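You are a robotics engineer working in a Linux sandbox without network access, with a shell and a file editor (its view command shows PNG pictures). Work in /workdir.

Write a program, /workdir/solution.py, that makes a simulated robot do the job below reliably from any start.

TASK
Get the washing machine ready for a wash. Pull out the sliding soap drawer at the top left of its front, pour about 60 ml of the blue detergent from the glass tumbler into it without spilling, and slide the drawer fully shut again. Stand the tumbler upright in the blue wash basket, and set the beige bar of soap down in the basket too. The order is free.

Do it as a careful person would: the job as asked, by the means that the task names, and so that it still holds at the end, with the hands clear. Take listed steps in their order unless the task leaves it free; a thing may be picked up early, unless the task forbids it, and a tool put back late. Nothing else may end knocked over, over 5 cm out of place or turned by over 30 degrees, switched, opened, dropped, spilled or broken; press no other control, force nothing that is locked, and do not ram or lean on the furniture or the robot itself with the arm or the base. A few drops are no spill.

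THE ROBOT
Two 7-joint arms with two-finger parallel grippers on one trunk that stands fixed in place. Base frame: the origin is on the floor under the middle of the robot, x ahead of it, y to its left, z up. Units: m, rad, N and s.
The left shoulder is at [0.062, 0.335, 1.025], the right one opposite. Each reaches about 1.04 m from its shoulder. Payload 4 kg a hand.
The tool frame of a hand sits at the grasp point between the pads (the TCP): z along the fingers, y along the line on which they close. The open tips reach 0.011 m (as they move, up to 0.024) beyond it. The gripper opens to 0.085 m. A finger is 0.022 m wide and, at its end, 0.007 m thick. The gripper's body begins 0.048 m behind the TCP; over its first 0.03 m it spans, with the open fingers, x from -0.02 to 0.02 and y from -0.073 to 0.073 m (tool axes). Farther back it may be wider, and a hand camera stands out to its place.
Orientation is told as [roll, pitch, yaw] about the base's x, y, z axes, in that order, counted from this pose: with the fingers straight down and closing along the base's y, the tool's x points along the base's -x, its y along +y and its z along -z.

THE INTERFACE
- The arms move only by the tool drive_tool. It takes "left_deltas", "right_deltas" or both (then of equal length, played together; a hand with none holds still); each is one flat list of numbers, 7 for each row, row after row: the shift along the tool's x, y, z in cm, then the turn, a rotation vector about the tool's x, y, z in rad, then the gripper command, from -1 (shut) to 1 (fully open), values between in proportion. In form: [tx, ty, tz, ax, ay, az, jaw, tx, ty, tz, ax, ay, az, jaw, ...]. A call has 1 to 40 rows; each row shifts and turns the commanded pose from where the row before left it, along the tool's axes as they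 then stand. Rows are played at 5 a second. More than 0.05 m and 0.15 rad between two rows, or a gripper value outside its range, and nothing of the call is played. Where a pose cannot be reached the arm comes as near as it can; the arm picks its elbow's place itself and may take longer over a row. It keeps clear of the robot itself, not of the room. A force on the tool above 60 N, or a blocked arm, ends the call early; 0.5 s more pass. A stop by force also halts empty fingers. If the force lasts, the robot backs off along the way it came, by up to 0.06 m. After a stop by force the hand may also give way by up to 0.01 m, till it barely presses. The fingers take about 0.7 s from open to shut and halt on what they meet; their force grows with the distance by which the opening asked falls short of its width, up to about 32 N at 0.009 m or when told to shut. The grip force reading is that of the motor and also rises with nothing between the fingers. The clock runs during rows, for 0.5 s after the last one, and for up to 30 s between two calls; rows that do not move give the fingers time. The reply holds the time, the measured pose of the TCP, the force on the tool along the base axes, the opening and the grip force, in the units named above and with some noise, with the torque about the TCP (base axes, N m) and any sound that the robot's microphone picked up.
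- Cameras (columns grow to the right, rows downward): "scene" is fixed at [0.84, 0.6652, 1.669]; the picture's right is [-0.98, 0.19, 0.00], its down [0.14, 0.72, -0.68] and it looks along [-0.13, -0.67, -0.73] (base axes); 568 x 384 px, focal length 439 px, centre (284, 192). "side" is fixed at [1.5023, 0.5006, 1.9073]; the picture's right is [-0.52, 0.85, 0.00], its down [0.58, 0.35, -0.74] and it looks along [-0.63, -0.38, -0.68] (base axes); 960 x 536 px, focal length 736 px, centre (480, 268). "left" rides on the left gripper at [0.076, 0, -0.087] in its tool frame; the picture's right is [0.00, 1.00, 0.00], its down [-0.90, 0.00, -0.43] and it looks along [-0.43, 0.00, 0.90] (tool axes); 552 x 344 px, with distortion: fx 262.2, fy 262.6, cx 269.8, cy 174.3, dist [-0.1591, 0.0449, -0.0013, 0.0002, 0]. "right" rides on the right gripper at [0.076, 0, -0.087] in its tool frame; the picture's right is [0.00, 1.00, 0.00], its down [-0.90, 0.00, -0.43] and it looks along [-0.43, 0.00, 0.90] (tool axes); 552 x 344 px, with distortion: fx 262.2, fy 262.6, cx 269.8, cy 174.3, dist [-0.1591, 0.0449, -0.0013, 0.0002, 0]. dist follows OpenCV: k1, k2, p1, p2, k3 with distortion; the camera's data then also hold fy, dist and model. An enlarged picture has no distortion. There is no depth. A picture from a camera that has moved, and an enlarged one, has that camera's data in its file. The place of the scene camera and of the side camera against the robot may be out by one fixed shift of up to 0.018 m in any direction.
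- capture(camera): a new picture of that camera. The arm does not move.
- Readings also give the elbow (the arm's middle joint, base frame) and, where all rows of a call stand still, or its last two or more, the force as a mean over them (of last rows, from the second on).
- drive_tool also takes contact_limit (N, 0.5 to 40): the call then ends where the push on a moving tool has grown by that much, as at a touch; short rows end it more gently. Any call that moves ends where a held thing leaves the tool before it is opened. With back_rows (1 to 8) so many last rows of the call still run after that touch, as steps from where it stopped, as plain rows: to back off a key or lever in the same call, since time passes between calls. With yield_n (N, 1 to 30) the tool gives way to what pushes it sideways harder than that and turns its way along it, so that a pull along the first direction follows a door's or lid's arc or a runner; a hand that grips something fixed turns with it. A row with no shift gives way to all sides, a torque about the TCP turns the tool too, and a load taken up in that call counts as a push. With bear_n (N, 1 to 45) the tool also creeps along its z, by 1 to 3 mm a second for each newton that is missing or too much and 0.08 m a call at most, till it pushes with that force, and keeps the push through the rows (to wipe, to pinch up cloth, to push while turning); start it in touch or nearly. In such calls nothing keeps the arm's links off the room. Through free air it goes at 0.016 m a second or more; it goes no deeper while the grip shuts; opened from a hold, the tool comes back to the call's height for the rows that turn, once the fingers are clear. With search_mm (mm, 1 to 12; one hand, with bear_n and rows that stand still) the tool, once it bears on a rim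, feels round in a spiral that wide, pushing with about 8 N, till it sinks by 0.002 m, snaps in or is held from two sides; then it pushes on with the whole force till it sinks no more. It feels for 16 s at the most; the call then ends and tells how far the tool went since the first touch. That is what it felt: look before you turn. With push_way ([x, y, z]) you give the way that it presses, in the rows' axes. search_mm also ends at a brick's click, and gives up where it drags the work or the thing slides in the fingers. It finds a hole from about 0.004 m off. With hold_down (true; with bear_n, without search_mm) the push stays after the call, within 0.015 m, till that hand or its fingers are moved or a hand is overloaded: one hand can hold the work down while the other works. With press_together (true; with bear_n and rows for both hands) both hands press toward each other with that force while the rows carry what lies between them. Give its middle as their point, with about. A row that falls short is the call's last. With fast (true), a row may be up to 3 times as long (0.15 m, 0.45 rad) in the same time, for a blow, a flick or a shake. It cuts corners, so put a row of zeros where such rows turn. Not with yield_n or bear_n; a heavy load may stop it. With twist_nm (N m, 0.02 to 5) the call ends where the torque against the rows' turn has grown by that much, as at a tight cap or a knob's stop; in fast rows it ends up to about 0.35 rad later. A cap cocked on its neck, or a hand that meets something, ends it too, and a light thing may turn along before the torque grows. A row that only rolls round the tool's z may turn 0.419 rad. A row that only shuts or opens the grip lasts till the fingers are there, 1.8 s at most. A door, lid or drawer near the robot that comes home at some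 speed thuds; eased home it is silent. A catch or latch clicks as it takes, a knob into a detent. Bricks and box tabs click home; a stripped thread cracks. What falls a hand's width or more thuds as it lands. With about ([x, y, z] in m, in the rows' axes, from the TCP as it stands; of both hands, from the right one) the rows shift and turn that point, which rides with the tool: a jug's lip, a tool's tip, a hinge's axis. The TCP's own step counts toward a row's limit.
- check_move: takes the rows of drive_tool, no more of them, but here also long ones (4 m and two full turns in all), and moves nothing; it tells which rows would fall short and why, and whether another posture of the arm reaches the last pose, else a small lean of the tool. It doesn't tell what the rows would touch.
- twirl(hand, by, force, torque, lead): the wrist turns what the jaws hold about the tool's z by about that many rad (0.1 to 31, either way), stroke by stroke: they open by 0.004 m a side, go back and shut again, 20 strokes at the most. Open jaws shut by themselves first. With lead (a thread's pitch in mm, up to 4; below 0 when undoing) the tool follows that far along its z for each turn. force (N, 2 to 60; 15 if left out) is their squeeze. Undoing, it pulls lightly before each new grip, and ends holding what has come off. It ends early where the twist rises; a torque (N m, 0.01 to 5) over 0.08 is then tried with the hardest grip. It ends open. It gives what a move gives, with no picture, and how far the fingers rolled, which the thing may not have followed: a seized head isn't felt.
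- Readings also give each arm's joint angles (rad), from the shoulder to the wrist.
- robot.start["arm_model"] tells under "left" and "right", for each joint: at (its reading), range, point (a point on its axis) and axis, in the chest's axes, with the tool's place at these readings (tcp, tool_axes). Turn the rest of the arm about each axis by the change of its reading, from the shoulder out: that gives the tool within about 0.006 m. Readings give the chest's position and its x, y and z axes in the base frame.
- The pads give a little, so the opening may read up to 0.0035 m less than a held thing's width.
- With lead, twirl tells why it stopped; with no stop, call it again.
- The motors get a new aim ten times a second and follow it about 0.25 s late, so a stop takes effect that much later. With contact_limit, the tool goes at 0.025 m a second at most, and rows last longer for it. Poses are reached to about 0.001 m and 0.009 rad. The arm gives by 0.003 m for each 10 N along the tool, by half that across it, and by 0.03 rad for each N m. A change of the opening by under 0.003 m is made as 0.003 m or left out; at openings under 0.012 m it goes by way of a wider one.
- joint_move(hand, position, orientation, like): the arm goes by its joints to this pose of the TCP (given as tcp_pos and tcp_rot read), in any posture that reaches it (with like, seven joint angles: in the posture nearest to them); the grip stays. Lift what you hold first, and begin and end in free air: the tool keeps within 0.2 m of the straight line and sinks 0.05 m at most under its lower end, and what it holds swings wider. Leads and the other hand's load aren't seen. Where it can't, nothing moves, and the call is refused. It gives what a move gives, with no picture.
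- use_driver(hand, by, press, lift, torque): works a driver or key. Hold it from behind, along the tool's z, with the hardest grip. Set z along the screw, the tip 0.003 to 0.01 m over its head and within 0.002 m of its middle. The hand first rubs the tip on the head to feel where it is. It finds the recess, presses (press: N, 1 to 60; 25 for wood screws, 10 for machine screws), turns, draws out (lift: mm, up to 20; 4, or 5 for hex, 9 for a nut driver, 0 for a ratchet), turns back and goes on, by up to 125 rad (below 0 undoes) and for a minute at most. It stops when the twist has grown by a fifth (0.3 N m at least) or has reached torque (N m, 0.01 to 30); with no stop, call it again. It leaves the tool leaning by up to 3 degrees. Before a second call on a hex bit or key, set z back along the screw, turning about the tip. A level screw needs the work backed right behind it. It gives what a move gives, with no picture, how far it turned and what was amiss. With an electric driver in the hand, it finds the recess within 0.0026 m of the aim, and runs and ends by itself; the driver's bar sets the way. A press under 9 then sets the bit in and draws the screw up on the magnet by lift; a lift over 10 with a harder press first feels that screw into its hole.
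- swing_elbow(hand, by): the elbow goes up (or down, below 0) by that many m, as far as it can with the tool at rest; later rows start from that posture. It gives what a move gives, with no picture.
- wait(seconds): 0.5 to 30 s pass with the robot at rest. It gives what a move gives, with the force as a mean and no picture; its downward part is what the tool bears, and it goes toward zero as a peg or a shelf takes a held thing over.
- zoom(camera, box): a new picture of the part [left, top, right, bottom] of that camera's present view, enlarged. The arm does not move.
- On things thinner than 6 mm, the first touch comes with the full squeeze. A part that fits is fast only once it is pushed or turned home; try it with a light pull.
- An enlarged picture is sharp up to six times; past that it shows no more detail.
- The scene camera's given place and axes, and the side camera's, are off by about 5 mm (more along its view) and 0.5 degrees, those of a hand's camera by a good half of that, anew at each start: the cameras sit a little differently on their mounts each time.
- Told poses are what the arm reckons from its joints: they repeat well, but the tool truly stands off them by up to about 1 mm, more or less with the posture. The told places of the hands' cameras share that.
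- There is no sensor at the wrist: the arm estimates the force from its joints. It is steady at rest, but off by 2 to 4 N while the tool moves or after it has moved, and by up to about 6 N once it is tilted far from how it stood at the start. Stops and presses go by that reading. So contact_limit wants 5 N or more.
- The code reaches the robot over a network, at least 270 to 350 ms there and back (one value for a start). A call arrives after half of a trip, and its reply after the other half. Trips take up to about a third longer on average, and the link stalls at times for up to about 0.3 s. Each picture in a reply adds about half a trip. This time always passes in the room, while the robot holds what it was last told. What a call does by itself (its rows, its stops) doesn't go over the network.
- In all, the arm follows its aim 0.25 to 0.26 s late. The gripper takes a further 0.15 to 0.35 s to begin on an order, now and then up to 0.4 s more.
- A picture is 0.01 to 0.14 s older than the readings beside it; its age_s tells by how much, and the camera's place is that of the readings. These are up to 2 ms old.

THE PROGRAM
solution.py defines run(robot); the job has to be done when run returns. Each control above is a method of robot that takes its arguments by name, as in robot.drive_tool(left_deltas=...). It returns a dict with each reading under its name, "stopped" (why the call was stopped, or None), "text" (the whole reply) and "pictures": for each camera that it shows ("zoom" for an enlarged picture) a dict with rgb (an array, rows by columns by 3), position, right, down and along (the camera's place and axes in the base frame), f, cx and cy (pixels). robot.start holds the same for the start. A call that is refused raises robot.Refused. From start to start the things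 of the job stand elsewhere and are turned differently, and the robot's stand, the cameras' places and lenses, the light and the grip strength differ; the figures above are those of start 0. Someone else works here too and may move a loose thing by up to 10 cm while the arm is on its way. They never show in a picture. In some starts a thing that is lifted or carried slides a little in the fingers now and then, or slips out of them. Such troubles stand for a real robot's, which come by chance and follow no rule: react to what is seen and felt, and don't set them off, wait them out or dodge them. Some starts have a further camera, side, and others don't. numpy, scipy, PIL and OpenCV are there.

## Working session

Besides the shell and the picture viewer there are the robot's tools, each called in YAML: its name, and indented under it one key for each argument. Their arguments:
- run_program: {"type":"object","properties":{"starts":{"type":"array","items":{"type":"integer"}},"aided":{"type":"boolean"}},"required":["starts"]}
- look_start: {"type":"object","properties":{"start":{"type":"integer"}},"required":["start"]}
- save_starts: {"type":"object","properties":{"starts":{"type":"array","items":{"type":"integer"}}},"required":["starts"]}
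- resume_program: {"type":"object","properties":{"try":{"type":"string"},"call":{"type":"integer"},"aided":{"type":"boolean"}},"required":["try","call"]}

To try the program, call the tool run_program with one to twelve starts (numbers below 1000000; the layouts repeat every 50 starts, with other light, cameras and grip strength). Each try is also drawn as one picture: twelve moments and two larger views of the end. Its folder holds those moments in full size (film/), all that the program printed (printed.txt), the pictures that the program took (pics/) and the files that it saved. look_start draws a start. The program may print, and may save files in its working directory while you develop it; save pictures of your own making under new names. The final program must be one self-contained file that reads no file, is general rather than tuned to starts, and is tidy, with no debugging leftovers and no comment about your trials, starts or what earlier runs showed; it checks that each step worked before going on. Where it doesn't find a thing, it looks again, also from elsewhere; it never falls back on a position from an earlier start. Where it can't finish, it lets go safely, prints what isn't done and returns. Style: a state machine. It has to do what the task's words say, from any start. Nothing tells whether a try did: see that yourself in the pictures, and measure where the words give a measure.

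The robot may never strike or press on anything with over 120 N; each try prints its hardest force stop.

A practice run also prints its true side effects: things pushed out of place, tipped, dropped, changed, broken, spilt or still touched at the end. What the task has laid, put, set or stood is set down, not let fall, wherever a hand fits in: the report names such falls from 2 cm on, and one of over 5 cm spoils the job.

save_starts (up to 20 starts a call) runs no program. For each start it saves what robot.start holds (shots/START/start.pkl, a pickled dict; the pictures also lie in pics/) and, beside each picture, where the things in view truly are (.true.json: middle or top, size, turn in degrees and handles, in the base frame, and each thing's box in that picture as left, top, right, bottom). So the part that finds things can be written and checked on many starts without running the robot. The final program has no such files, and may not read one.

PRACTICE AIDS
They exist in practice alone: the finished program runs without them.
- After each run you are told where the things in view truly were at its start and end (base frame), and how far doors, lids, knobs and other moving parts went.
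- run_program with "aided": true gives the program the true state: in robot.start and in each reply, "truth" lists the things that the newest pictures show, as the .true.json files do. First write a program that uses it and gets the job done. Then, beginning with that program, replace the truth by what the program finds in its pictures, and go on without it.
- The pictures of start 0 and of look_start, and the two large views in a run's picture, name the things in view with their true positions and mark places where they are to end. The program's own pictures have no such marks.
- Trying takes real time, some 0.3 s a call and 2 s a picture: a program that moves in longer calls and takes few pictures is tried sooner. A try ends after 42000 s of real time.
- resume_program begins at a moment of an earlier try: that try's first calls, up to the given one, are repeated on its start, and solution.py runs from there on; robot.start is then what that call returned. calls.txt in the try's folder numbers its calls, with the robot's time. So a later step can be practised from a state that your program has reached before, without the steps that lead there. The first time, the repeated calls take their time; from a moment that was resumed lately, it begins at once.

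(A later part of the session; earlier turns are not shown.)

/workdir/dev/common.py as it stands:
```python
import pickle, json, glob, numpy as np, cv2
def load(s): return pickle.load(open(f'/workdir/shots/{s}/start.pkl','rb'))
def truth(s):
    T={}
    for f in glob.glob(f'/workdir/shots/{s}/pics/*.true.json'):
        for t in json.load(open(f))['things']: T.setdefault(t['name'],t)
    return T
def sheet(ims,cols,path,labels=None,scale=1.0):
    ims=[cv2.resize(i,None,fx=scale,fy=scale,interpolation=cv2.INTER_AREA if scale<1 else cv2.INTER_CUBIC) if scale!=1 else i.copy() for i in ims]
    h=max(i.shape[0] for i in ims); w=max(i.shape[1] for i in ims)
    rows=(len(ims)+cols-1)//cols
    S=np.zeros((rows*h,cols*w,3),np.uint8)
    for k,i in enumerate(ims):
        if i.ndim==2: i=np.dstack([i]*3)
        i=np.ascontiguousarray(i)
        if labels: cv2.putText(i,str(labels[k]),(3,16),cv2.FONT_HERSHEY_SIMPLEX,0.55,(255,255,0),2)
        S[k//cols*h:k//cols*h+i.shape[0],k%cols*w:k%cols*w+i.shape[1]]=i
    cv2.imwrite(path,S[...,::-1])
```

View /workdir/dev/a.png

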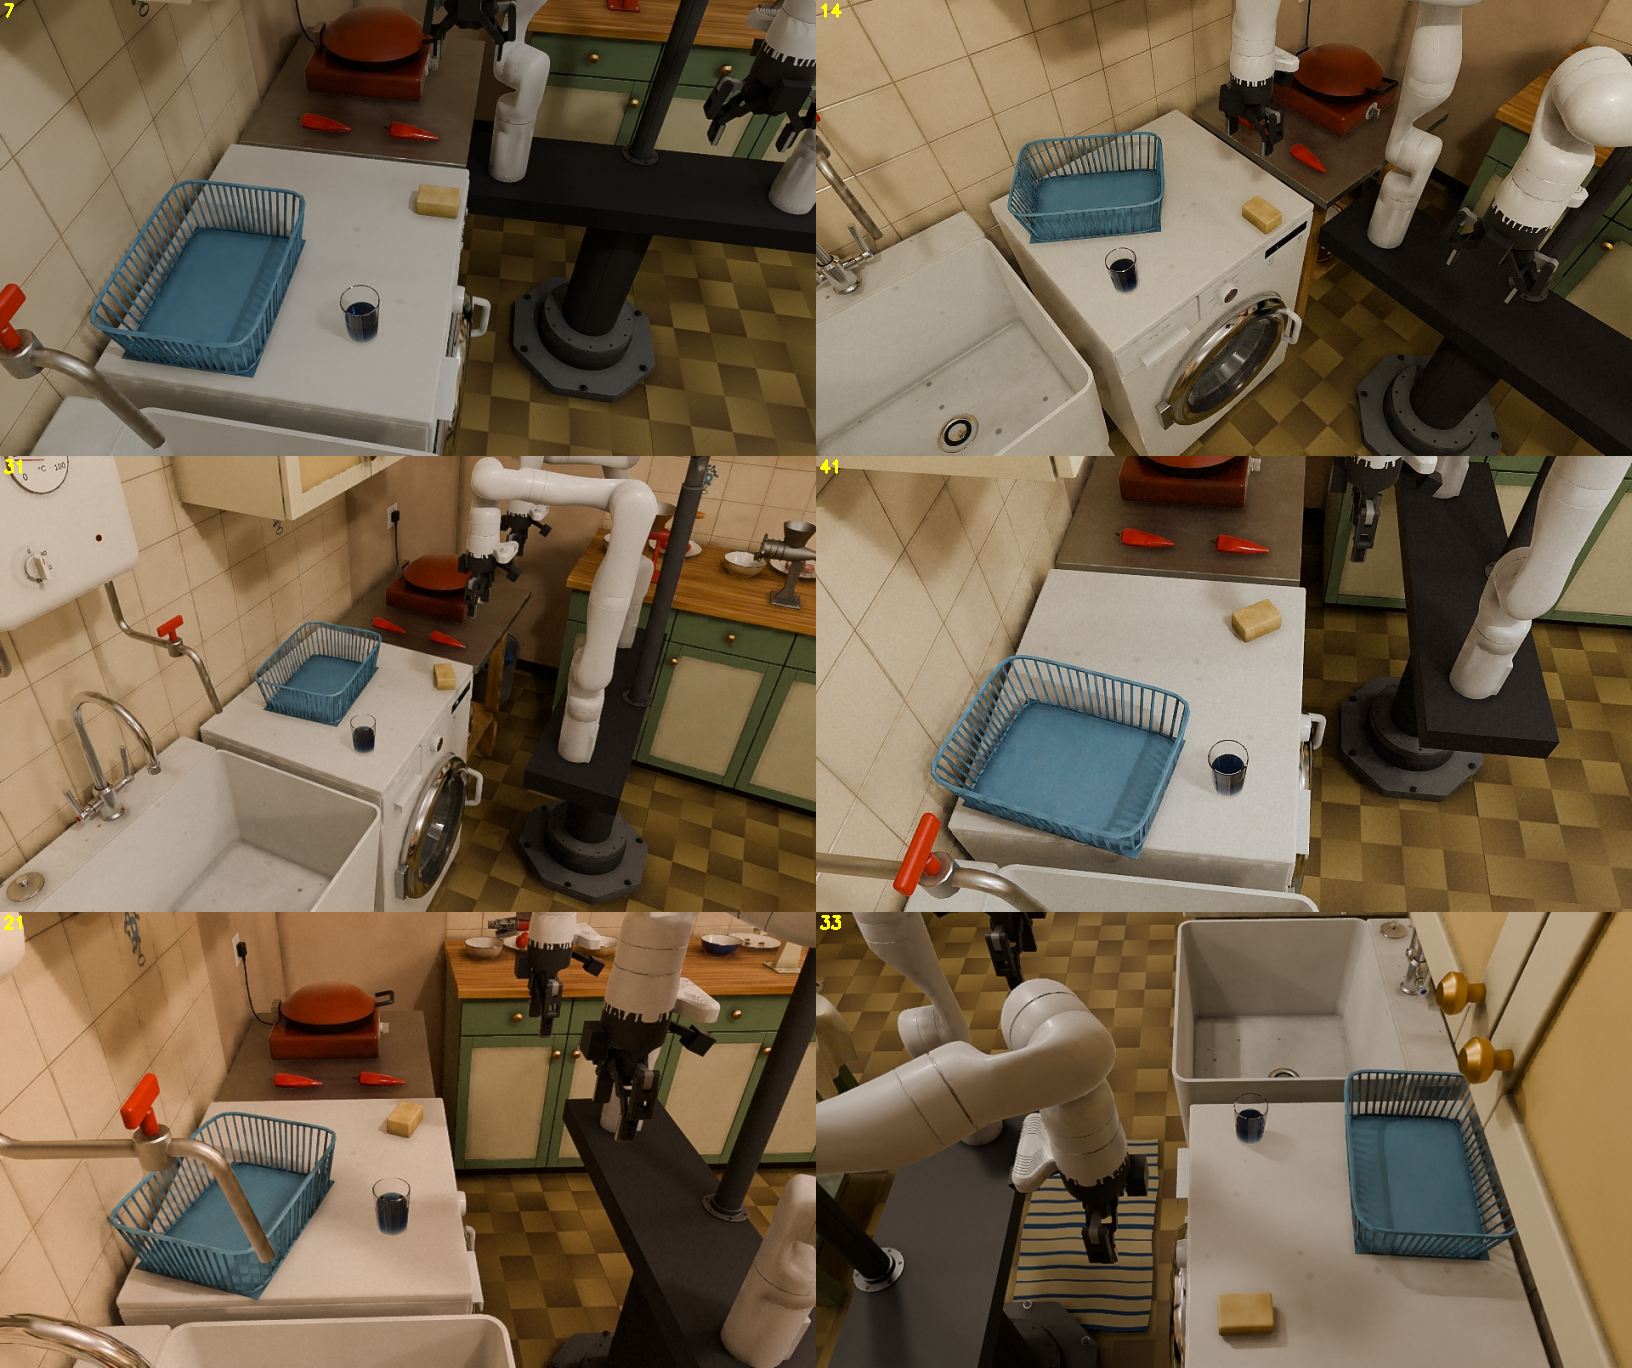

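View /workdir/dev/b.png

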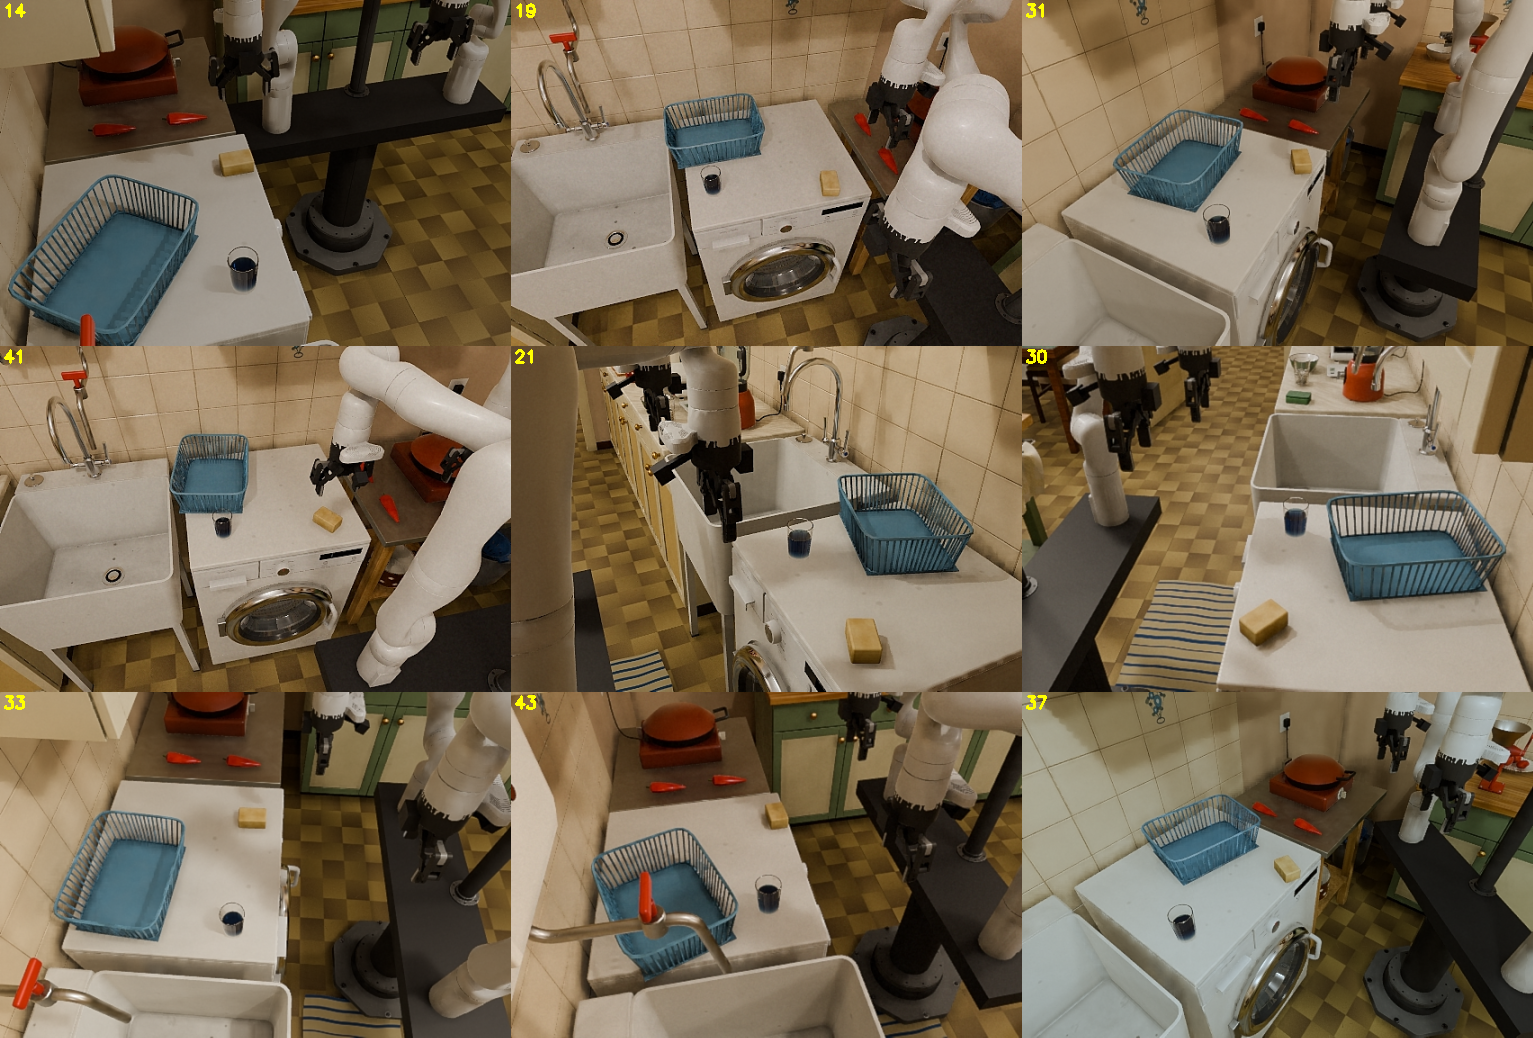

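```bash
cd /workdir; cat > dev/lib0.py <<'E'
import numpy as np, cv2, pickle
from scipy.spatial.transform import Rotation as Rot
R0=np.diag([-1.,1.,-1.])
def rpy2R(r): return Rot.from_euler('xyz',r).as_matrix()@R0
def R2rpy(R): return Rot.from_matrix(R@R0.T).as_euler('xyz')
def unit(v): v=np.array(v,float); return v/np.linalg.norm(v)
def frame(z,x):
    z=unit(z); x=np.array(x,float); x=unit(x-z*(x@z)); return np.column_stack([x,np.cross(z,x),z])
class Bot:
    def __init__(s,robot):
        s.r=robot; s.last=robot.start; s.jaw={'left':1.,'right':1.}; s.n=0
    def pose(s,h): return np.array(s.last[h+'_tcp_pos']),rpy2R(s.last[h+'_tcp_rot'])
    def rows(s,h,way,jaw=None,step=0.04,turn=0.12):
        p,R=s.pose(h); out=[]
        if jaw is not None: s.jaw[h]=jaw
        for p1,R1 in way:
            rv=Rot.from_matrix(R.T@R1).as_rotvec()
            n=max(1,int(np.ceil(max(np.linalg.norm(p1-p)/step,np.linalg.norm(rv)/turn))))
            d=(p1-p)/n
            for i in range(n):
                out.append([*(R.T@d*100),*(rv/n),s.jaw[h]]); R=R@Rot.from_rotvec(rv/n).as_matrix()
            p=p1
        return out
    def play(s,h,rows,**kw):
        for i in range(0,len(rows),40):
            s.last=s.r.drive_tool(**{h+'_deltas':[float(x) for r in rows[i:i+40] for x in r]},**kw)
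            if s.last['stopped']: print('STOP',s.last['stopped']); break
        return s.last
    def go(s,h,p,R,jaw=None,step=0.04,turn=0.12,**kw):
        p=np.array(p,float)
        s.play(h,s.rows(h,[(p,R)],jaw,step,turn),**kw)
        p1,R1=s.pose(h)
        print(h,'err mm',np.round((p1-p)*1000,1),'deg',round(np.degrees(Rot.from_matrix(R1.T@R).magnitude()),2),'q',s.last[h+'_joint angles'],'F',s.last[h+'_contact_force'],'gap',s.last[h+'_finger_gap'],'pics',list(s.last.get('pictures',{})))
    def grip(s,h,jaw):
        s.jaw[h]=jaw; s.play(h,[[0]*6+[jaw]]); print('grip',s.last[h+'_finger_gap'],s.last[h+'_gripper_force'])
    def keep(s,name,pic):
        pickle.dump(pic,open(name+'.pkl','wb'))
    def shot(s,cam,name,box=None):
        r=s.r.capture(camera=cam) if box is None else s.r.zoom(camera=cam,box=[int(b) for b in box])
        pic=r['pictures'][cam if box is None else 'zoom']; s.keep(name,pic); return pic
def machine(T):
    d=T['washing machine soap drawer']; a=unit(d['axis']); h=np.array(d['handles'][0]); 
    X=-a; M=np.column_stack([X,np.cross([0,0,1],X),[0,0,1]]); o=h.copy(); o[2]=0
    return o,M
def proj(pic,P):
    d=np.atleast_2d(P)-pic['position']; x=d@pic['right']/(d@pic['along']); y=d@pic['down']/(d@pic['along'])
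    if pic.get('dist') is not None:
        k1,k2,p1,p2,k3=pic['dist']; r2=x*x+y*y; g=1+k1*r2+k2*r2**2+k3*r2**3
        x,y=x*g+2*p1*x*y+p2*(r2+2*x*x),y*g+p1*(r2+2*y*y)+2*p2*x*y
    return np.column_stack([pic['cx']+pic['f']*x,pic['cy']+pic.get('fy',pic['f'])*y])
E
cat > dev/e1.py <<'E'
def run(robot):
    b=Bot(robot)
    print(type(robot.start['truth']),robot.start['truth'])
    T={t['name']:t for t in robot.start['truth']}
    o,M=machine(T); W=lambda x,y,z:o+M@[x,y,z]
    tum=np.array(T['detergent tumbler']['centre'])
    for cam in ('scene','side'):
        pic=robot.start['pictures'][cam]
        c=proj(pic,tum)[0]; r=b.shot(cam,cam+'_tum',[c[0]-40,c[1]-40,c[0]+40,c[1]+40]); print({k:(v if k!='rgb' else v.shape) for k,v in r.items()})
        c=proj(pic,W(0,0,.76))[0]; b.shot(cam,cam+'_handle',[c[0]-60,c[1]-50,c[0]+60,c[1]+50])
    b.go('left',W(-0.12,0,1.05),M@frame([0,0,-1],[-1,0,0]))
    print(b.last['text'])
    b.shot('left','v1')
    b.go('left',W(-0.08,0,0.88),M@frame([0.2,0,-1],[-1,0,0]))
    b.shot('left','v2')
    b.go('left',W(-0.10,0,0.80),M@frame([1,0,-0.8],[-1,0,0]))
    b.shot('left','v3')
    b.go('left',W(-0.08,0,0.76),M@frame([1,0,-0.3],[-1,0,0]))
    b.shot('left','v4')
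    b.go('left',W(-0.10,0,0.95),M@frame([1,0,-0.3],[-1,0,0]))
    b.go('left',W(0.03,0,0.98),M@frame([1,0,-1.2],[-1,0,0]))
    b.shot('left','v5')
    print(b.last['text'])
    print(robot.check_move(left_deltas=[0,0,100,0,0,0,1]))
E
cat dev/lib0.py dev/e1.py > solution.py
```

```text
(no output)
```

run_program:
  starts: [0]
  aided: true

```text
start 0: the program ran to its end; ended at 19 s after 16 calls; force stops 0; side effects: none; picture: runs/004_start0/film.png
truly, at the start (base frame, m): washing machine soap drawer middle [0.872, 0.098, 0.77], slid to 0.0 (shut 0.0, open 0.2); detergent tumbler middle [0.883, 0.043, 0.895], turned 148.0 degrees; wash basket middle [0.993, -0.133, 0.905], turned 41.0 degrees; laundry soap middle [0.638, -0.156, 0.87], turned 109.0 degrees; washing machine start button middle [0.501, -0.155, 0.76], slid to -0.0 (shut 0.0, open 0.002); red pepper middle [0.47, -0.401, 0.815], turned -135.0 degrees; washing machine power button middle [0.575, -0.08, 0.76], slid to -0.0 (shut 0.0, open 0.002)
truly, at the end (base frame, m): washing machine soap drawer middle [0.872, 0.098, 0.77], slid to 0.0 (shut 0.0, open 0.2); detergent tumbler middle [0.883, 0.043, 0.895], turned 148.0 degrees; wash basket middle [0.993, -0.133, 0.905], turned 41.0 degrees; laundry soap middle [0.638, -0.156, 0.87], turned 109.0 degrees; washing machine program dial middle [0.679, 0.035, 0.776], turned to -0.0 degrees (shut 0.0, open 315.0); red pepper middle [0.47, -0.401, 0.815], turned -135.0 degrees
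truly, parts that move: washing machine soap drawer slides from 0 (shut) to 200 (open) mm: 0 at the start, 0 to 0 on the way, 0 at the end; washing machine start button slides from 0 (shut) to 2 (open) mm: -0 at the start, -0 to -0 on the way, -0 at the end; washing machine power button slides from 0 (shut) to 2 (open) mm: -0 at the start, -0 to -0 on the way, -0 at the end; washing machine program dial turns from 0 (shut) to 315 (open) degrees: -0 at the start, -0 to -0 on the way, -0 at the end; washing machine door turns from 0 (shut) to 130 (open) degrees: 0 at the start, 0 to 0 on the way, 0 at the end
079, 3.042] F [0.3, 1.5, 0.7] gap 0.0853 pics []
left err mm [ 0.5 -0.5  0.9] deg 0.24 q [-0.909, 1.297, -1.244, 1.733, 1.934, -0.075, 2.562] F [-0.2, 1.7, 0.8] gap 0.0853 pics []
left err mm [0.8 0.5 0.2] deg 0.22 q [0.162, 0.866, 0.258, 0.974, 2.299, -0.929, 1.131] F [0.0, 2.1, 0.5] gap 0.0853 pics []
t: 18.1
left_tcp_pos: [0.822, 0.1543, 0.9802]
left_tcp_rot: [-0.005, -0.695, -0.782]
left_contact_force: [0.0, 2.1, 0.5]
left_ft_torque: [-0.31, 0.1, 0.01]
left_finger_gap: 0.0853
left_gripper_force: 0.0
left_joint angles: [0.162, 0.866, 0.258, 0.974, 2.299, -0.929, 1.131]
left_elbow: [0.3779, 0.283, 1.2959]
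right_tcp_pos: [0.4159, -0.1967, 1.1592]
right_tcp_rot: [-0.002, 0.0, 0.0]
right_contact_force: [0.8, -0.2, -2.2]
right_ft_torque: [-0.02, 0.24, -0.14]
right_finger_gap: 0.0853
right_gripper_force: 0.1
right_joint angles: [-0.194, 0.222, -0.726, 1.302, 0.148, 1.672, 2.635]
right_elbow: [0.1459, -0.354, 1.4363]
left joints allow a turn about the tool's z of: [2.269, -4.189]
chest position: [0.0002, -0.0001, 1.0247]
chest axes: [[1.0, -0.0001, -0.0001], [0.0001, 1.0, -0.0001], [0.0001, 0.0001, 1.0]]
{'stopped': None, 'text': 'left hand would fall short: row 1 (row 1: joint 4 at its end (1 is at the shoulder); short by 0.771 m and 0.0 rad; no clear posture reaches the last pose from here)', 'left hand would fall short': 'row 1 (row 1: joint 4 at its end (1 is at the shoulder); short by 0.771 m and 0.0 rad; no clear posture reaches the last pose from here)', 'truth': [{'name': 'washing machine soap drawer', 'centre': [0.872, 0.098, 0.77], 'handles': [[0.8, 0.175, 0.751]], 'moves': 'slides', 'axis': [-0.71, 0.71, 0.0], 'now': 0.0, 'shut_open': [0.0, 0.2]}, {'name': 'detergent tumbler', 'centre': [0.883, 0.043, 0.895], 'size': [0.064, 0.061, 0.09], 'yaw': 148.0, 'tilt': 0, 'foot_top_z': [0.85, 0.94]}, {'name': 'wash basket', 'centre': [0.993, -0.133, 0.905], 'size': [0.34, 0.26, 0.11], 'yaw': 41.0, 'tilt': 0, 'foot_top_z': [0.85, 0.96]}, {'name': 'laundry soap', 'centre': [0.638, -0.156, 0.87], 'size': [0.085, 0.055, 0.04], 'yaw': 109.0, 'tilt': 0, 'foot_top_z': [0.85, 0.89]}, {'name': 'washing machine program dial', 'centre': [0.679, 0.035, 0.776], 'handles': [[0.678, 0.036, 0.776]], 'moves': 'turns', 'axis': [0.71, -0.71, 0.0], 'pivot': [0.687, 0.028, 0.776], 'now': -0.0, 'shut_open': [0.0, 315.0]}, {'name': 'red pepper', 'centre': [0.47, -0.401, 0.815], 'size': [0.05, 0.125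, 0.036], 'yaw': -135.0, 'tilt': 9, 'foot_top_z': [0.788, 0.841]}], 'pictures': {}}
```

```bash
cd /workdir; ls -R runs/004_start0 | head -70; cat runs/004_start0/calls.txt | cut -c1-200; grep -n "err\|position'" runs/004_start0/printed.txt | cut -c1-400; cd dev; python3 -c "
from common import *
import glob
d='/workdir/runs/004_start0/'
f=lambda n:pickle.load(open(glob.glob(d+'**/'+n+'.pkl',recursive=True)[0],'rb'))['rgb']
L=['v1','v2','v3','v4','v5']
sheet([f(n) for n in L],2,'a.png',L,1.4)
L=['scene_tum','side_tum','scene_handle','side_handle']
sheet([f(n) for n in L],2,'b.png',L,1)
"
```

```text
runs/004_start0:
calls.txt
film
film.png
pics
printed.txt
scene_handle.pkl
scene_tum.pkl
side_handle.pkl
side_tum.pkl
solution.py
v1.pkl
v2.pkl
v3.pkl
v4.pkl
v5.pkl

runs/004_start0/film:
00_0s.png
01_0s.png
02_6s.png
03_6s.png
04_6s.png
05_11s.png
06_11s.png
07_18s.png
08_18s.png
09_18s.png
10_19s.png
11_19s.png

runs/004_start0/pics:
000_left.json
000_left.png
000_right.json
000_right.png
000_scene.json
000_scene.png
000_side.json
000_side.png
001_zoom.json
001_zoom.png
002_zoom.json
002_zoom.png
003_zoom.json
003_zoom.png
004_zoom.json
004_zoom.png
007_left.json
007_left.png
009_left.json
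009_left.png
012_left.json
012_left.png
014_left.json
014_left.png
018_left.json
018_left.png
1 0.2 s zoom
2 0.7 s zoom
3 1.2 s zoom
4 1.7 s zoom
5 5.6 s drive_tool
6 6.0 s capture
7 7.4 s drive_tool
8 7.8 s capture
9 11.1 s drive_tool
10 11.5 s capture
11 13.2 s drive_tool
12 13.6 s capture
13 15.7 s drive_tool
14 18.1 s drive_tool
15 18.5 s capture
16 18.9 s check_move
2:{'position': array([0.84  , 0.6652, 1.669 ]), 'right': array([-0.9825,  0.1862,  0.    ]), 'down': array([ 0.1367,  0.7214, -0.6789]), 'along': array([-0.1264, -0.667 , -0.7342]), 'f': 2106.0, 'cx': 624.8, 'cy': 14.4, 'age_s': 0.069, 'rgb': (384, 568, 3)}
3:{'position': array([1.5023, 0.5006, 1.9073]), 'right': array([-0.519 ,  0.8548,  0.    ]), 'down': array([ 0.5788,  0.3514, -0.7359]), 'along': array([-0.629 , -0.3819, -0.6771]), 'f': 4933.4, 'cx': 761.4, 'cy': -616.4, 'age_s': 0.091, 'rgb': (536, 960, 3)}
4:left err mm [-88.5 -21.6  27.3] deg 10.57 q [-0.201, 1.058, -1.752, 0.78, 1.311, 2.046, 3.053] F [-1.4, 0.5, 0.7] gap 0.0853 pics []
26:left err mm [-88.8   4.6 147.6] deg 11.52 q [-0.208, 1.229, -1.988, 0.86, 1.564, 2.051, 3.06] F [-0.7, 1.7, -0.5] gap 0.0853 pics []
27:left err mm [-4.2 -0.4 14.4] deg 3.22 q [-0.792, 1.541, -1.478, 1.62, 1.613, 0.637, 3.056] F [-0.3, 1.8, 1.2] gap 0.0853 pics []
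28:left err mm [-0.1 -0.7  0.1] deg 0.47 q [-0.859, 1.754, -1.199, 1.571, 1.868, -0.079, 3.042] F [0.3, 1.5, 0.7] gap 0.0853 pics []
29:left err mm [ 0.5 -0.5  0.9] deg 0.24 q [-0.909, 1.297, -1.244, 1.733, 1.934, -0.075, 2.562] F [-0.2, 1.7, 0.8] gap 0.0853 pics []
30:left err mm [0.8 0.5 0.2] deg 0.22 q [0.162, 0.866, 0.258, 0.974, 2.299, -0.929, 1.131] F [0.0, 2.1, 0.5] gap 0.0853 pics []
```

View /workdir/dev/a.png

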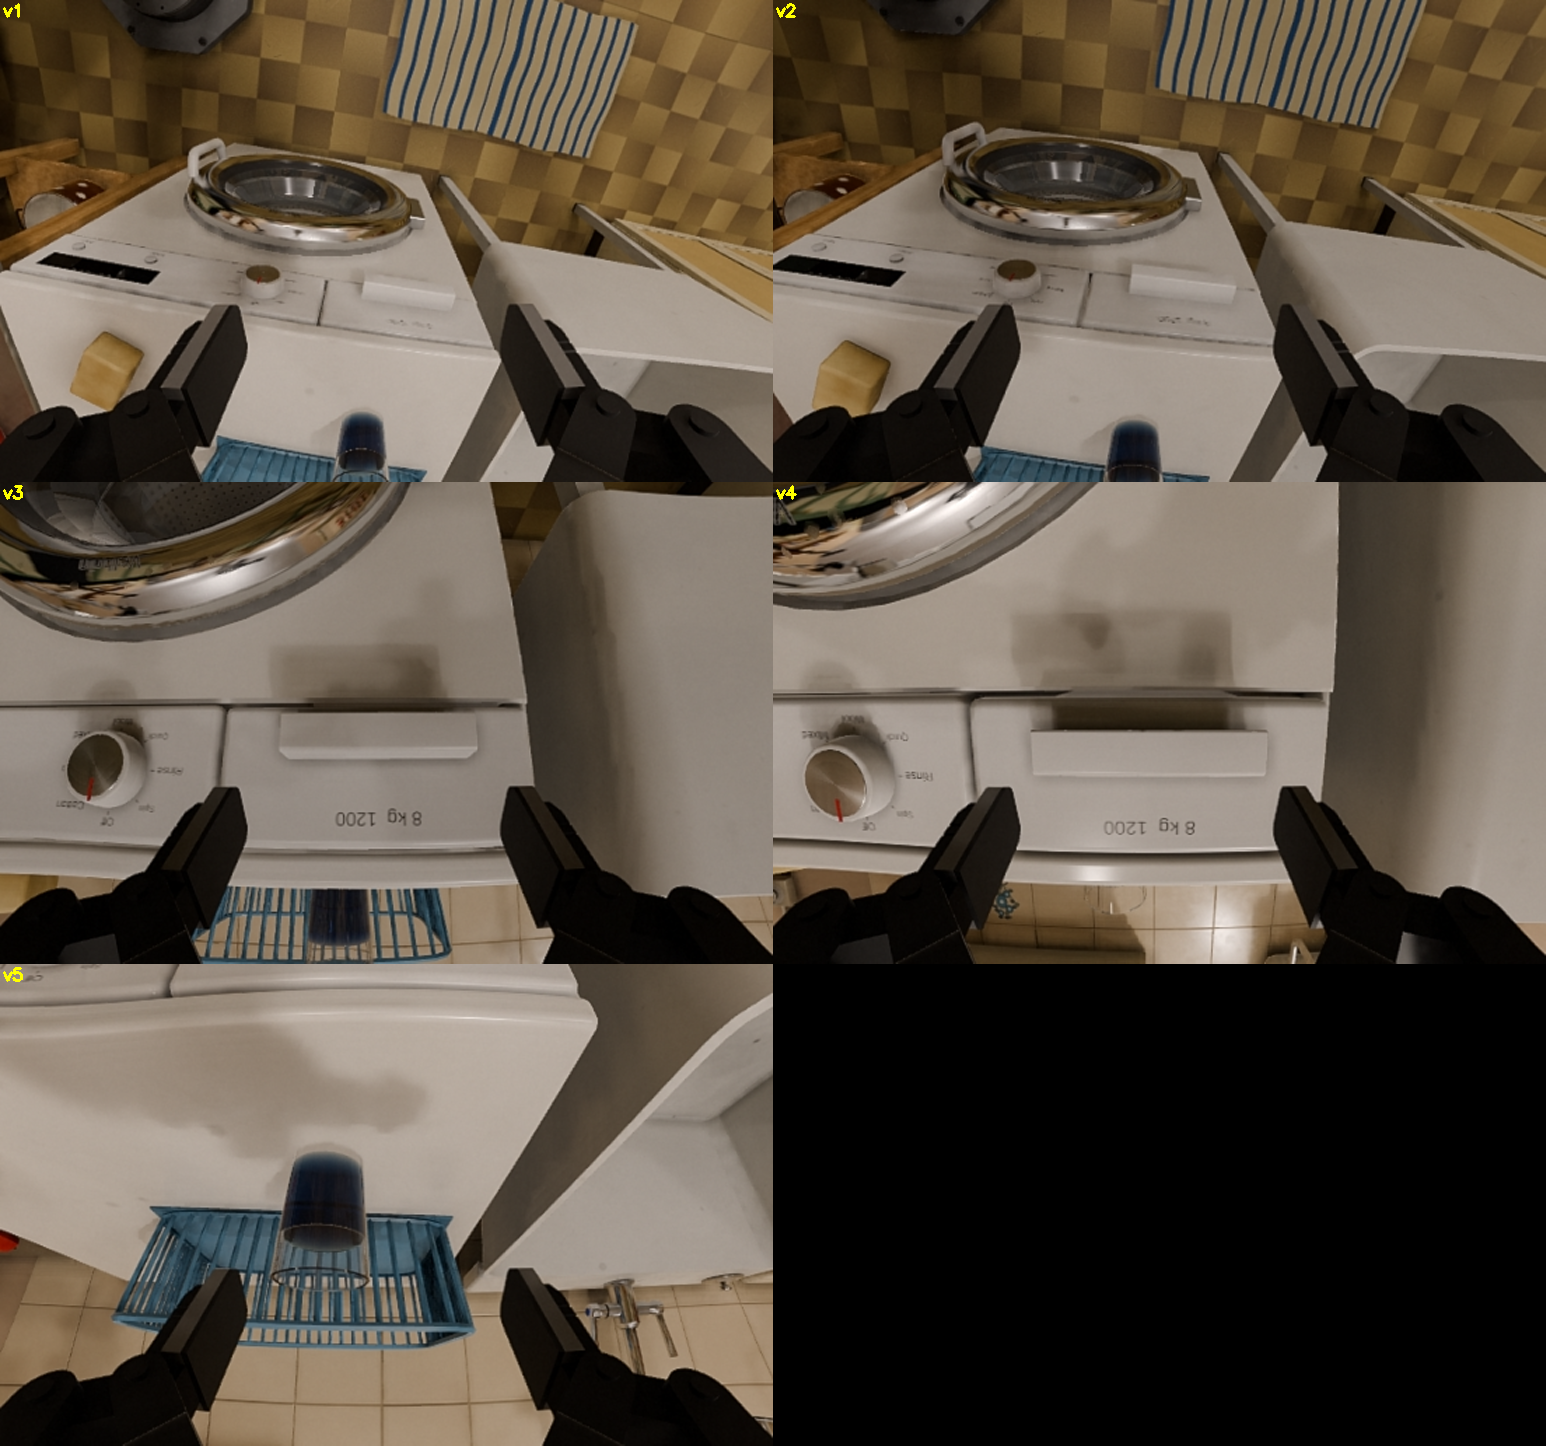

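View /workdir/dev/b.png

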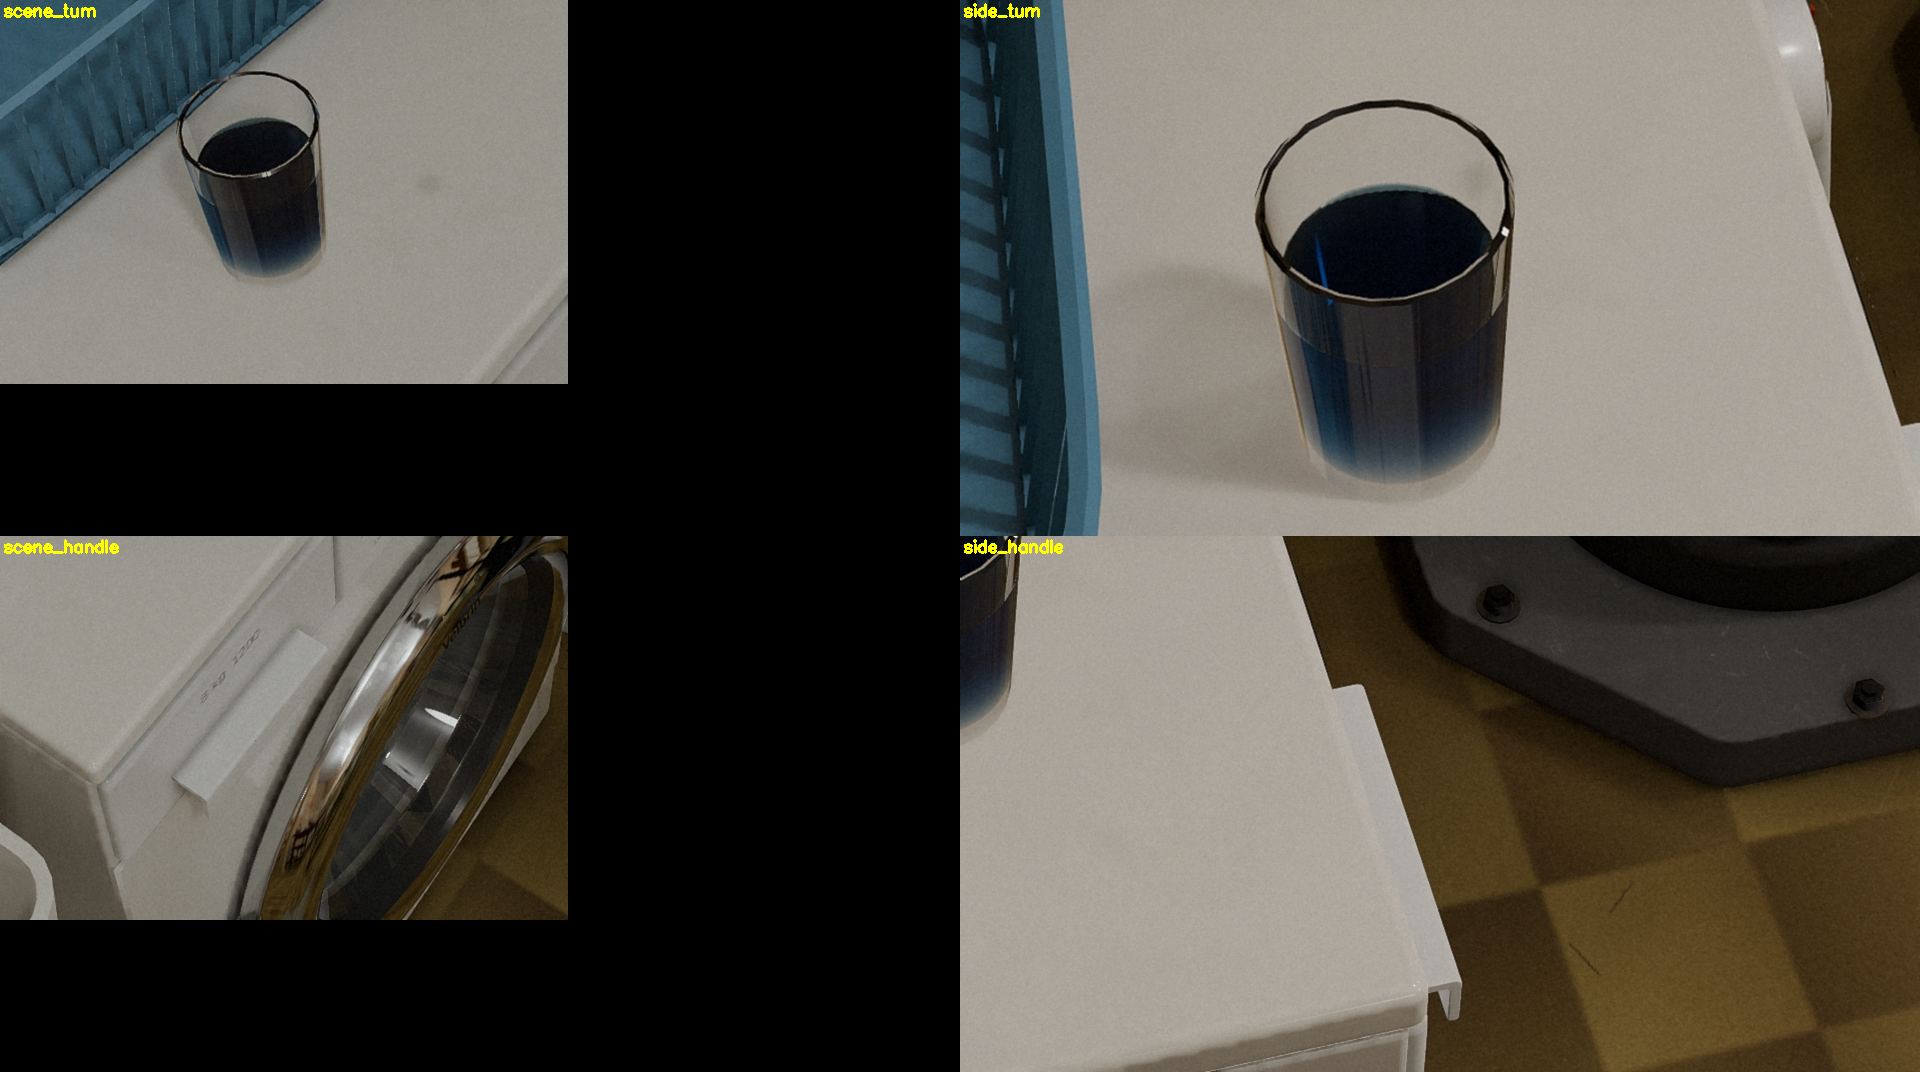

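```bash
cd /workdir; cat > dev/kin0.py <<'E'
class Kin:
    def __init__(s,start,h):
        m=start['arm_model'][h]; c=np.array(start['chest position'])
        s.at=np.array(m['at']); s.lim=np.array(m['range']); s.pt=np.array(m['point'])+c
        s.ax=np.array([unit(a) for a in m['axis']]); s.p0=np.array(m['tcp'])+c; s.R0=np.array(m['tool_axes']).T
        s.K=[np.cross(np.eye(3),a) for a in s.ax]
    def fk(s,q):
        q=np.atleast_2d(q); n=len(q); R=np.tile(np.eye(3),(n,1,1)); t=np.zeros((n,3)); P=[];A=[]
        for i in range(7):
            P.append(R@s.pt[i]+t); A.append(R@s.ax[i]); d=(q[:,i]-s.at[i])[:,None,None]
            R=R@(np.eye(3)+np.sin(d)*s.K[i]+(1-np.cos(d))*(s.K[i]@s.K[i])); t=P[-1]-R@s.pt[i]
        return R@s.p0+t,R@s.R0,np.stack(P,1),np.stack(A,1)
    def jac(s,q):
        p,R,P,A=s.fk(q); return np.concatenate([np.cross(A,p[:,None]-P),A],2).transpose(0,2,1)
    def ik(s,q,p1,R1,it=60,pref=None):
        q=np.atleast_2d(np.array(q,float)).copy()
        for _ in range(it):
            p,R,P,A=s.fk(q); J=np.concatenate([np.cross(A,p[:,None]-P),A*.3],2).transpose(0,2,1)
            e=np.concatenate([p1-p,.3*Rot.from_matrix(R1@R.transpose(0,2,1)).as_rotvec()],1)
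            z=np.zeros_like(q) if pref is None else .1*(pref-q)
            e=e-(J@z[...,None])[...,0]
            dq=z+(J.transpose(0,2,1)@np.linalg.solve(J@J.transpose(0,2,1)+1e-4*np.eye(6),e[...,None]))[...,0]
            dq/=np.maximum(1,abs(dq).max(1,keepdims=True)/.3)
            q=np.clip(q+dq,s.lim[:,0],s.lim[:,1])
        p,R,P,A=s.fk(q)
        return q,np.linalg.norm(p1-p,axis=1)+.3*Rot.from_matrix(R1@R.transpose(0,2,1)).magnitude()
def aim(yaw,dip):
    y,d=np.radians([yaw,dip]); f=np.array([np.cos(y),np.sin(y),0])
    return frame(f*np.cos(d)+[0,0,-np.sin(d)],f*np.sin(d)+[0,0,np.cos(d)])
E
cat > dev/e2.py <<'E'
def run(robot):
    b=Bot(robot); K=Kin(robot.start,'left'); log=[]
    T={t['name']:t for t in robot.start['truth']}
    o,M=machine(T); W=lambda x,y,z:o+M@[x,y,z]
    def jm(p,R):
        q,e=K.ik([0,.5,0,1.3,0,1,0],p,R,pref=np.array([0,.5,0,1.3,0,1,0]))
        b.last=robot.joint_move(hand='left',position=list(p),orientation=list(R2rpy(R)),like=list(q[0]))
        print('jm',q.round(2),e,b.last['left_joint angles'],b.last['t'],b.last['stopped'])
    def trace(tag,p,R,n=6):
        p0,Ra=b.pose('left'); rv=Rot.from_matrix(R@Ra.T).as_rotvec()
        for i in range(1,n+1):
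            q0=np.array(b.last['left_joint angles'])
            pi,Ri=p0+(p-p0)*i/n,Rot.from_rotvec(rv*i/n).as_matrix()@Ra
            rows=b.rows('left',[(pi,Ri)]); b.play('left',rows)
            log.append((tag,q0,np.array(b.last['left_joint angles']),len(rows),b.last['t']))
        print(tag,b.last['left_joint angles'],b.last['left_elbow'],b.pose('left')[0]-p)
    jm(np.array([.5,.3,1.15]),aim(0,70))
    b.shot('left','top0')
    p,R=b.pose('left')
    b.last=robot.swing_elbow(hand='left',by=-0.1); print('swung',b.last['left_joint angles'],b.last['left_elbow'])
    b.play('left',[[0]*6+[1]]*20); print('still',b.last['left_joint angles'],b.last['left_elbow'])
    for k in range(2):
        trace('up',p+[0,0,.06],R,2); trace('dn',p,R,2)
    trace('a',np.array([.7,.5,1.05]),aim(-30,30))
    trace('b',np.array([.6,.2,1.05]),aim(-45,90))
    b.shot('left','top1')
    trace('c',W(.03,-.2,1.15),aim(-45,55))
    b.shot('left','top2')
    trace('d',W(-.1,0,1.0),aim(-45,20))
    b.shot('left','f0')
    trace('e',W(-.1,0,.85),aim(-45,10))
    b.shot('left','f1')
    trace('f',W(-.1,0,.72),aim(-45,-15))
    b.shot('left','f2')
    trace('g',W(-.1,-.06,.72),aim(-10,0))
    b.shot('left','f3')
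    trace('g',W(-.08,-.12,.72),aim(15,0))
    b.shot('left','f4')
    trace('h',W(-.2,0,1.0),aim(-45,0))
    trace('i',W(-.1,0,1.2),aim(-45,-20))
    b.shot('left','up0')
    trace('i',W(-.1,.2,1.2),aim(-45,-20))
    b.shot('left','up1')
    pickle.dump(log,open('log.pkl','wb'))
E
cat dev/lib0.py dev/kin0.py dev/e2.py > solution.py
```

```text
(no output)
```

run_program:
  starts: [0]
  aided: true

```text
start 0: the program ran to its end; ended at 110 s after 87 calls; force stops 0; side effects: none; picture: runs/005_start0/film.png
truly, at the start (base frame, m): washing machine soap drawer middle [0.872, 0.098, 0.77], slid to 0.0 (shut 0.0, open 0.2); detergent tumbler middle [0.883, 0.043, 0.895], turned 148.0 degrees; wash basket middle [0.993, -0.133, 0.905], turned 41.0 degrees; laundry soap middle [0.638, -0.156, 0.87], turned 109.0 degrees; washing machine start button middle [0.501, -0.155, 0.76], slid to -0.0 (shut 0.0, open 0.002); red pepper middle [0.47, -0.401, 0.815], turned -135.0 degrees; washing machine power button middle [0.575, -0.08, 0.76], slid to -0.0 (shut 0.0, open 0.002)
truly, at the end (base frame, m): washing machine soap drawer middle [0.872, 0.098, 0.77], slid to 0.0 (shut 0.0, open 0.2); detergent tumbler middle [0.883, 0.043, 0.895], turned 148.0 degrees; wash basket middle [0.993, -0.133, 0.905], turned 41.0 degrees; laundry soap middle [0.638, -0.156, 0.87], turned 109.0 degrees; red pepper middle [0.47, -0.401, 0.815], turned -135.0 degrees
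truly, parts that move: washing machine soap drawer slides from 0 (shut) to 200 (open) mm: 0 at the start, 0 to 0 on the way, 0 at the end; washing machine start button slides from 0 (shut) to 2 (open) mm: -0 at the start, -0 to -0 on the way, -0 at the end; washing machine power button slides from 0 (shut) to 2 (open) mm: -0 at the start, -0 to -0 on the way, -0 at the end; washing machine program dial turns from 0 (shut) to 315 (open) degrees: -0 at the start, -0 to -0 on the way, -0 at the end; washing machine door turns from 0 (shut) to 130 (open) degrees: 0 at the start, 0 to 0 on the way, 0 at the end
jm [[ 0.04  0.05 -0.05  1.53  0.03  1.21 -0.09]] [2.84604622e-05] [0.157, 0.051, 0.077, 1.532, 0.026, 1.215, -0.08] 8.7 None
swung [-0.897, 0.672, -1.902, 1.506, 0.923, 1.602, -0.859] [0.2091, 0.54, 1.358]
still [-0.897, 0.67, -1.901, 1.506, 0.922, 1.602, -0.859] [0.2089, 0.5389, 1.3579]
up [-0.853, 0.614, -1.908, 1.304, 0.892, 1.737, -0.757] [0.2059, 0.5181, 1.3722] [-5.e-04  1.e-03  1.e-04]
dn [-0.895, 0.67, -1.899, 1.506, 0.923, 1.602, -0.85] [0.2089, 0.5389, 1.3581] [ 3.e-04 -4.e-04  1.e-04]
up [-0.843, 0.616, -1.902, 1.3, 0.897, 1.74, -0.759] [0.208, 0.517, 1.372] [ 4.e-04  1.e-04 -1.e-04]
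dn [-0.895, 0.674, -1.906, 1.508, 0.927, 1.606, -0.855] [0.21, 0.5398, 1.357] [-0.0002 -0.0006  0.0004]
a [-1.176, 1.52, -2.054, 1.492, 1.361, 1.025, 0.201] [0.2079, 0.723, 1.0522] [ 0.     -0.0009 -0.0003]
b [-0.22, 0.96, -1.473, 0.96, 1.009, 1.843, -0.005] [0.3901, 0.415, 1.272] [-0.0003  0.0004  0.0003]
c [-0.105, 0.922, -1.583, 0.942, 1.119, 1.337, -0.159] [0.388, 0.3761, 1.2841] [ 5.08152802e-04 -4.65440327e-04  1.00000000e-04]
d [-0.925, 1.473, -1.67, 1.698, 1.464, 0.433, -0.002] [0.302, 0.671, 1.072] [ 0.00011068 -0.00031068 -0.0004    ]
e [-0.972, 1.881, -1.515, 1.689, 1.548, 0.166, 0.347] [0.2768, 0.669, 0.9019] [-1.89321881e-04  1.89321881e-04 -1.00000000e-04]
f [-0.869, 2.197, -1.246, 1.169, -0.707, 0.784, 2.827] [0.2749, 0.5988, 0.7828] [-3.89321881e-04  9.89321881e-04 -1.00000000e-04]
g [-0.918, 2.194, -1.208, 1.326, -0.923, 0.644, 3.058] [0.262, 0.61, 0.7839] [0.03643708 0.03861573 0.0002    ]
g [-0.929, 2.194, -1.215, 1.349, -0.939, 0.607, 3.07] [0.2592, 0.6121, 0.784] [0.06562136 0.09688427 0.0011    ]
h [-1.218, 1.543, -1.417, 1.894, -0.915, 0.185, 2.517] [0.195, 0.7279, 1.043] [-0.00067864 -0.00022136 -0.0003    ]
i [-0.871, 1.698, -1.922, 1.707, -0.846, -0.021, 2.506] [0.319, 0.659, 0.9772] [ 1.10678119e-04 -1.06781187e-05  0.00000000e+00]
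i [-0.763, 1.41, -1.389, 0.876, -0.791, 0.777, 2.005] [0.3521, 0.624, 1.0978] [ 0.00058932  0.00066797 -0.0004    ]
```

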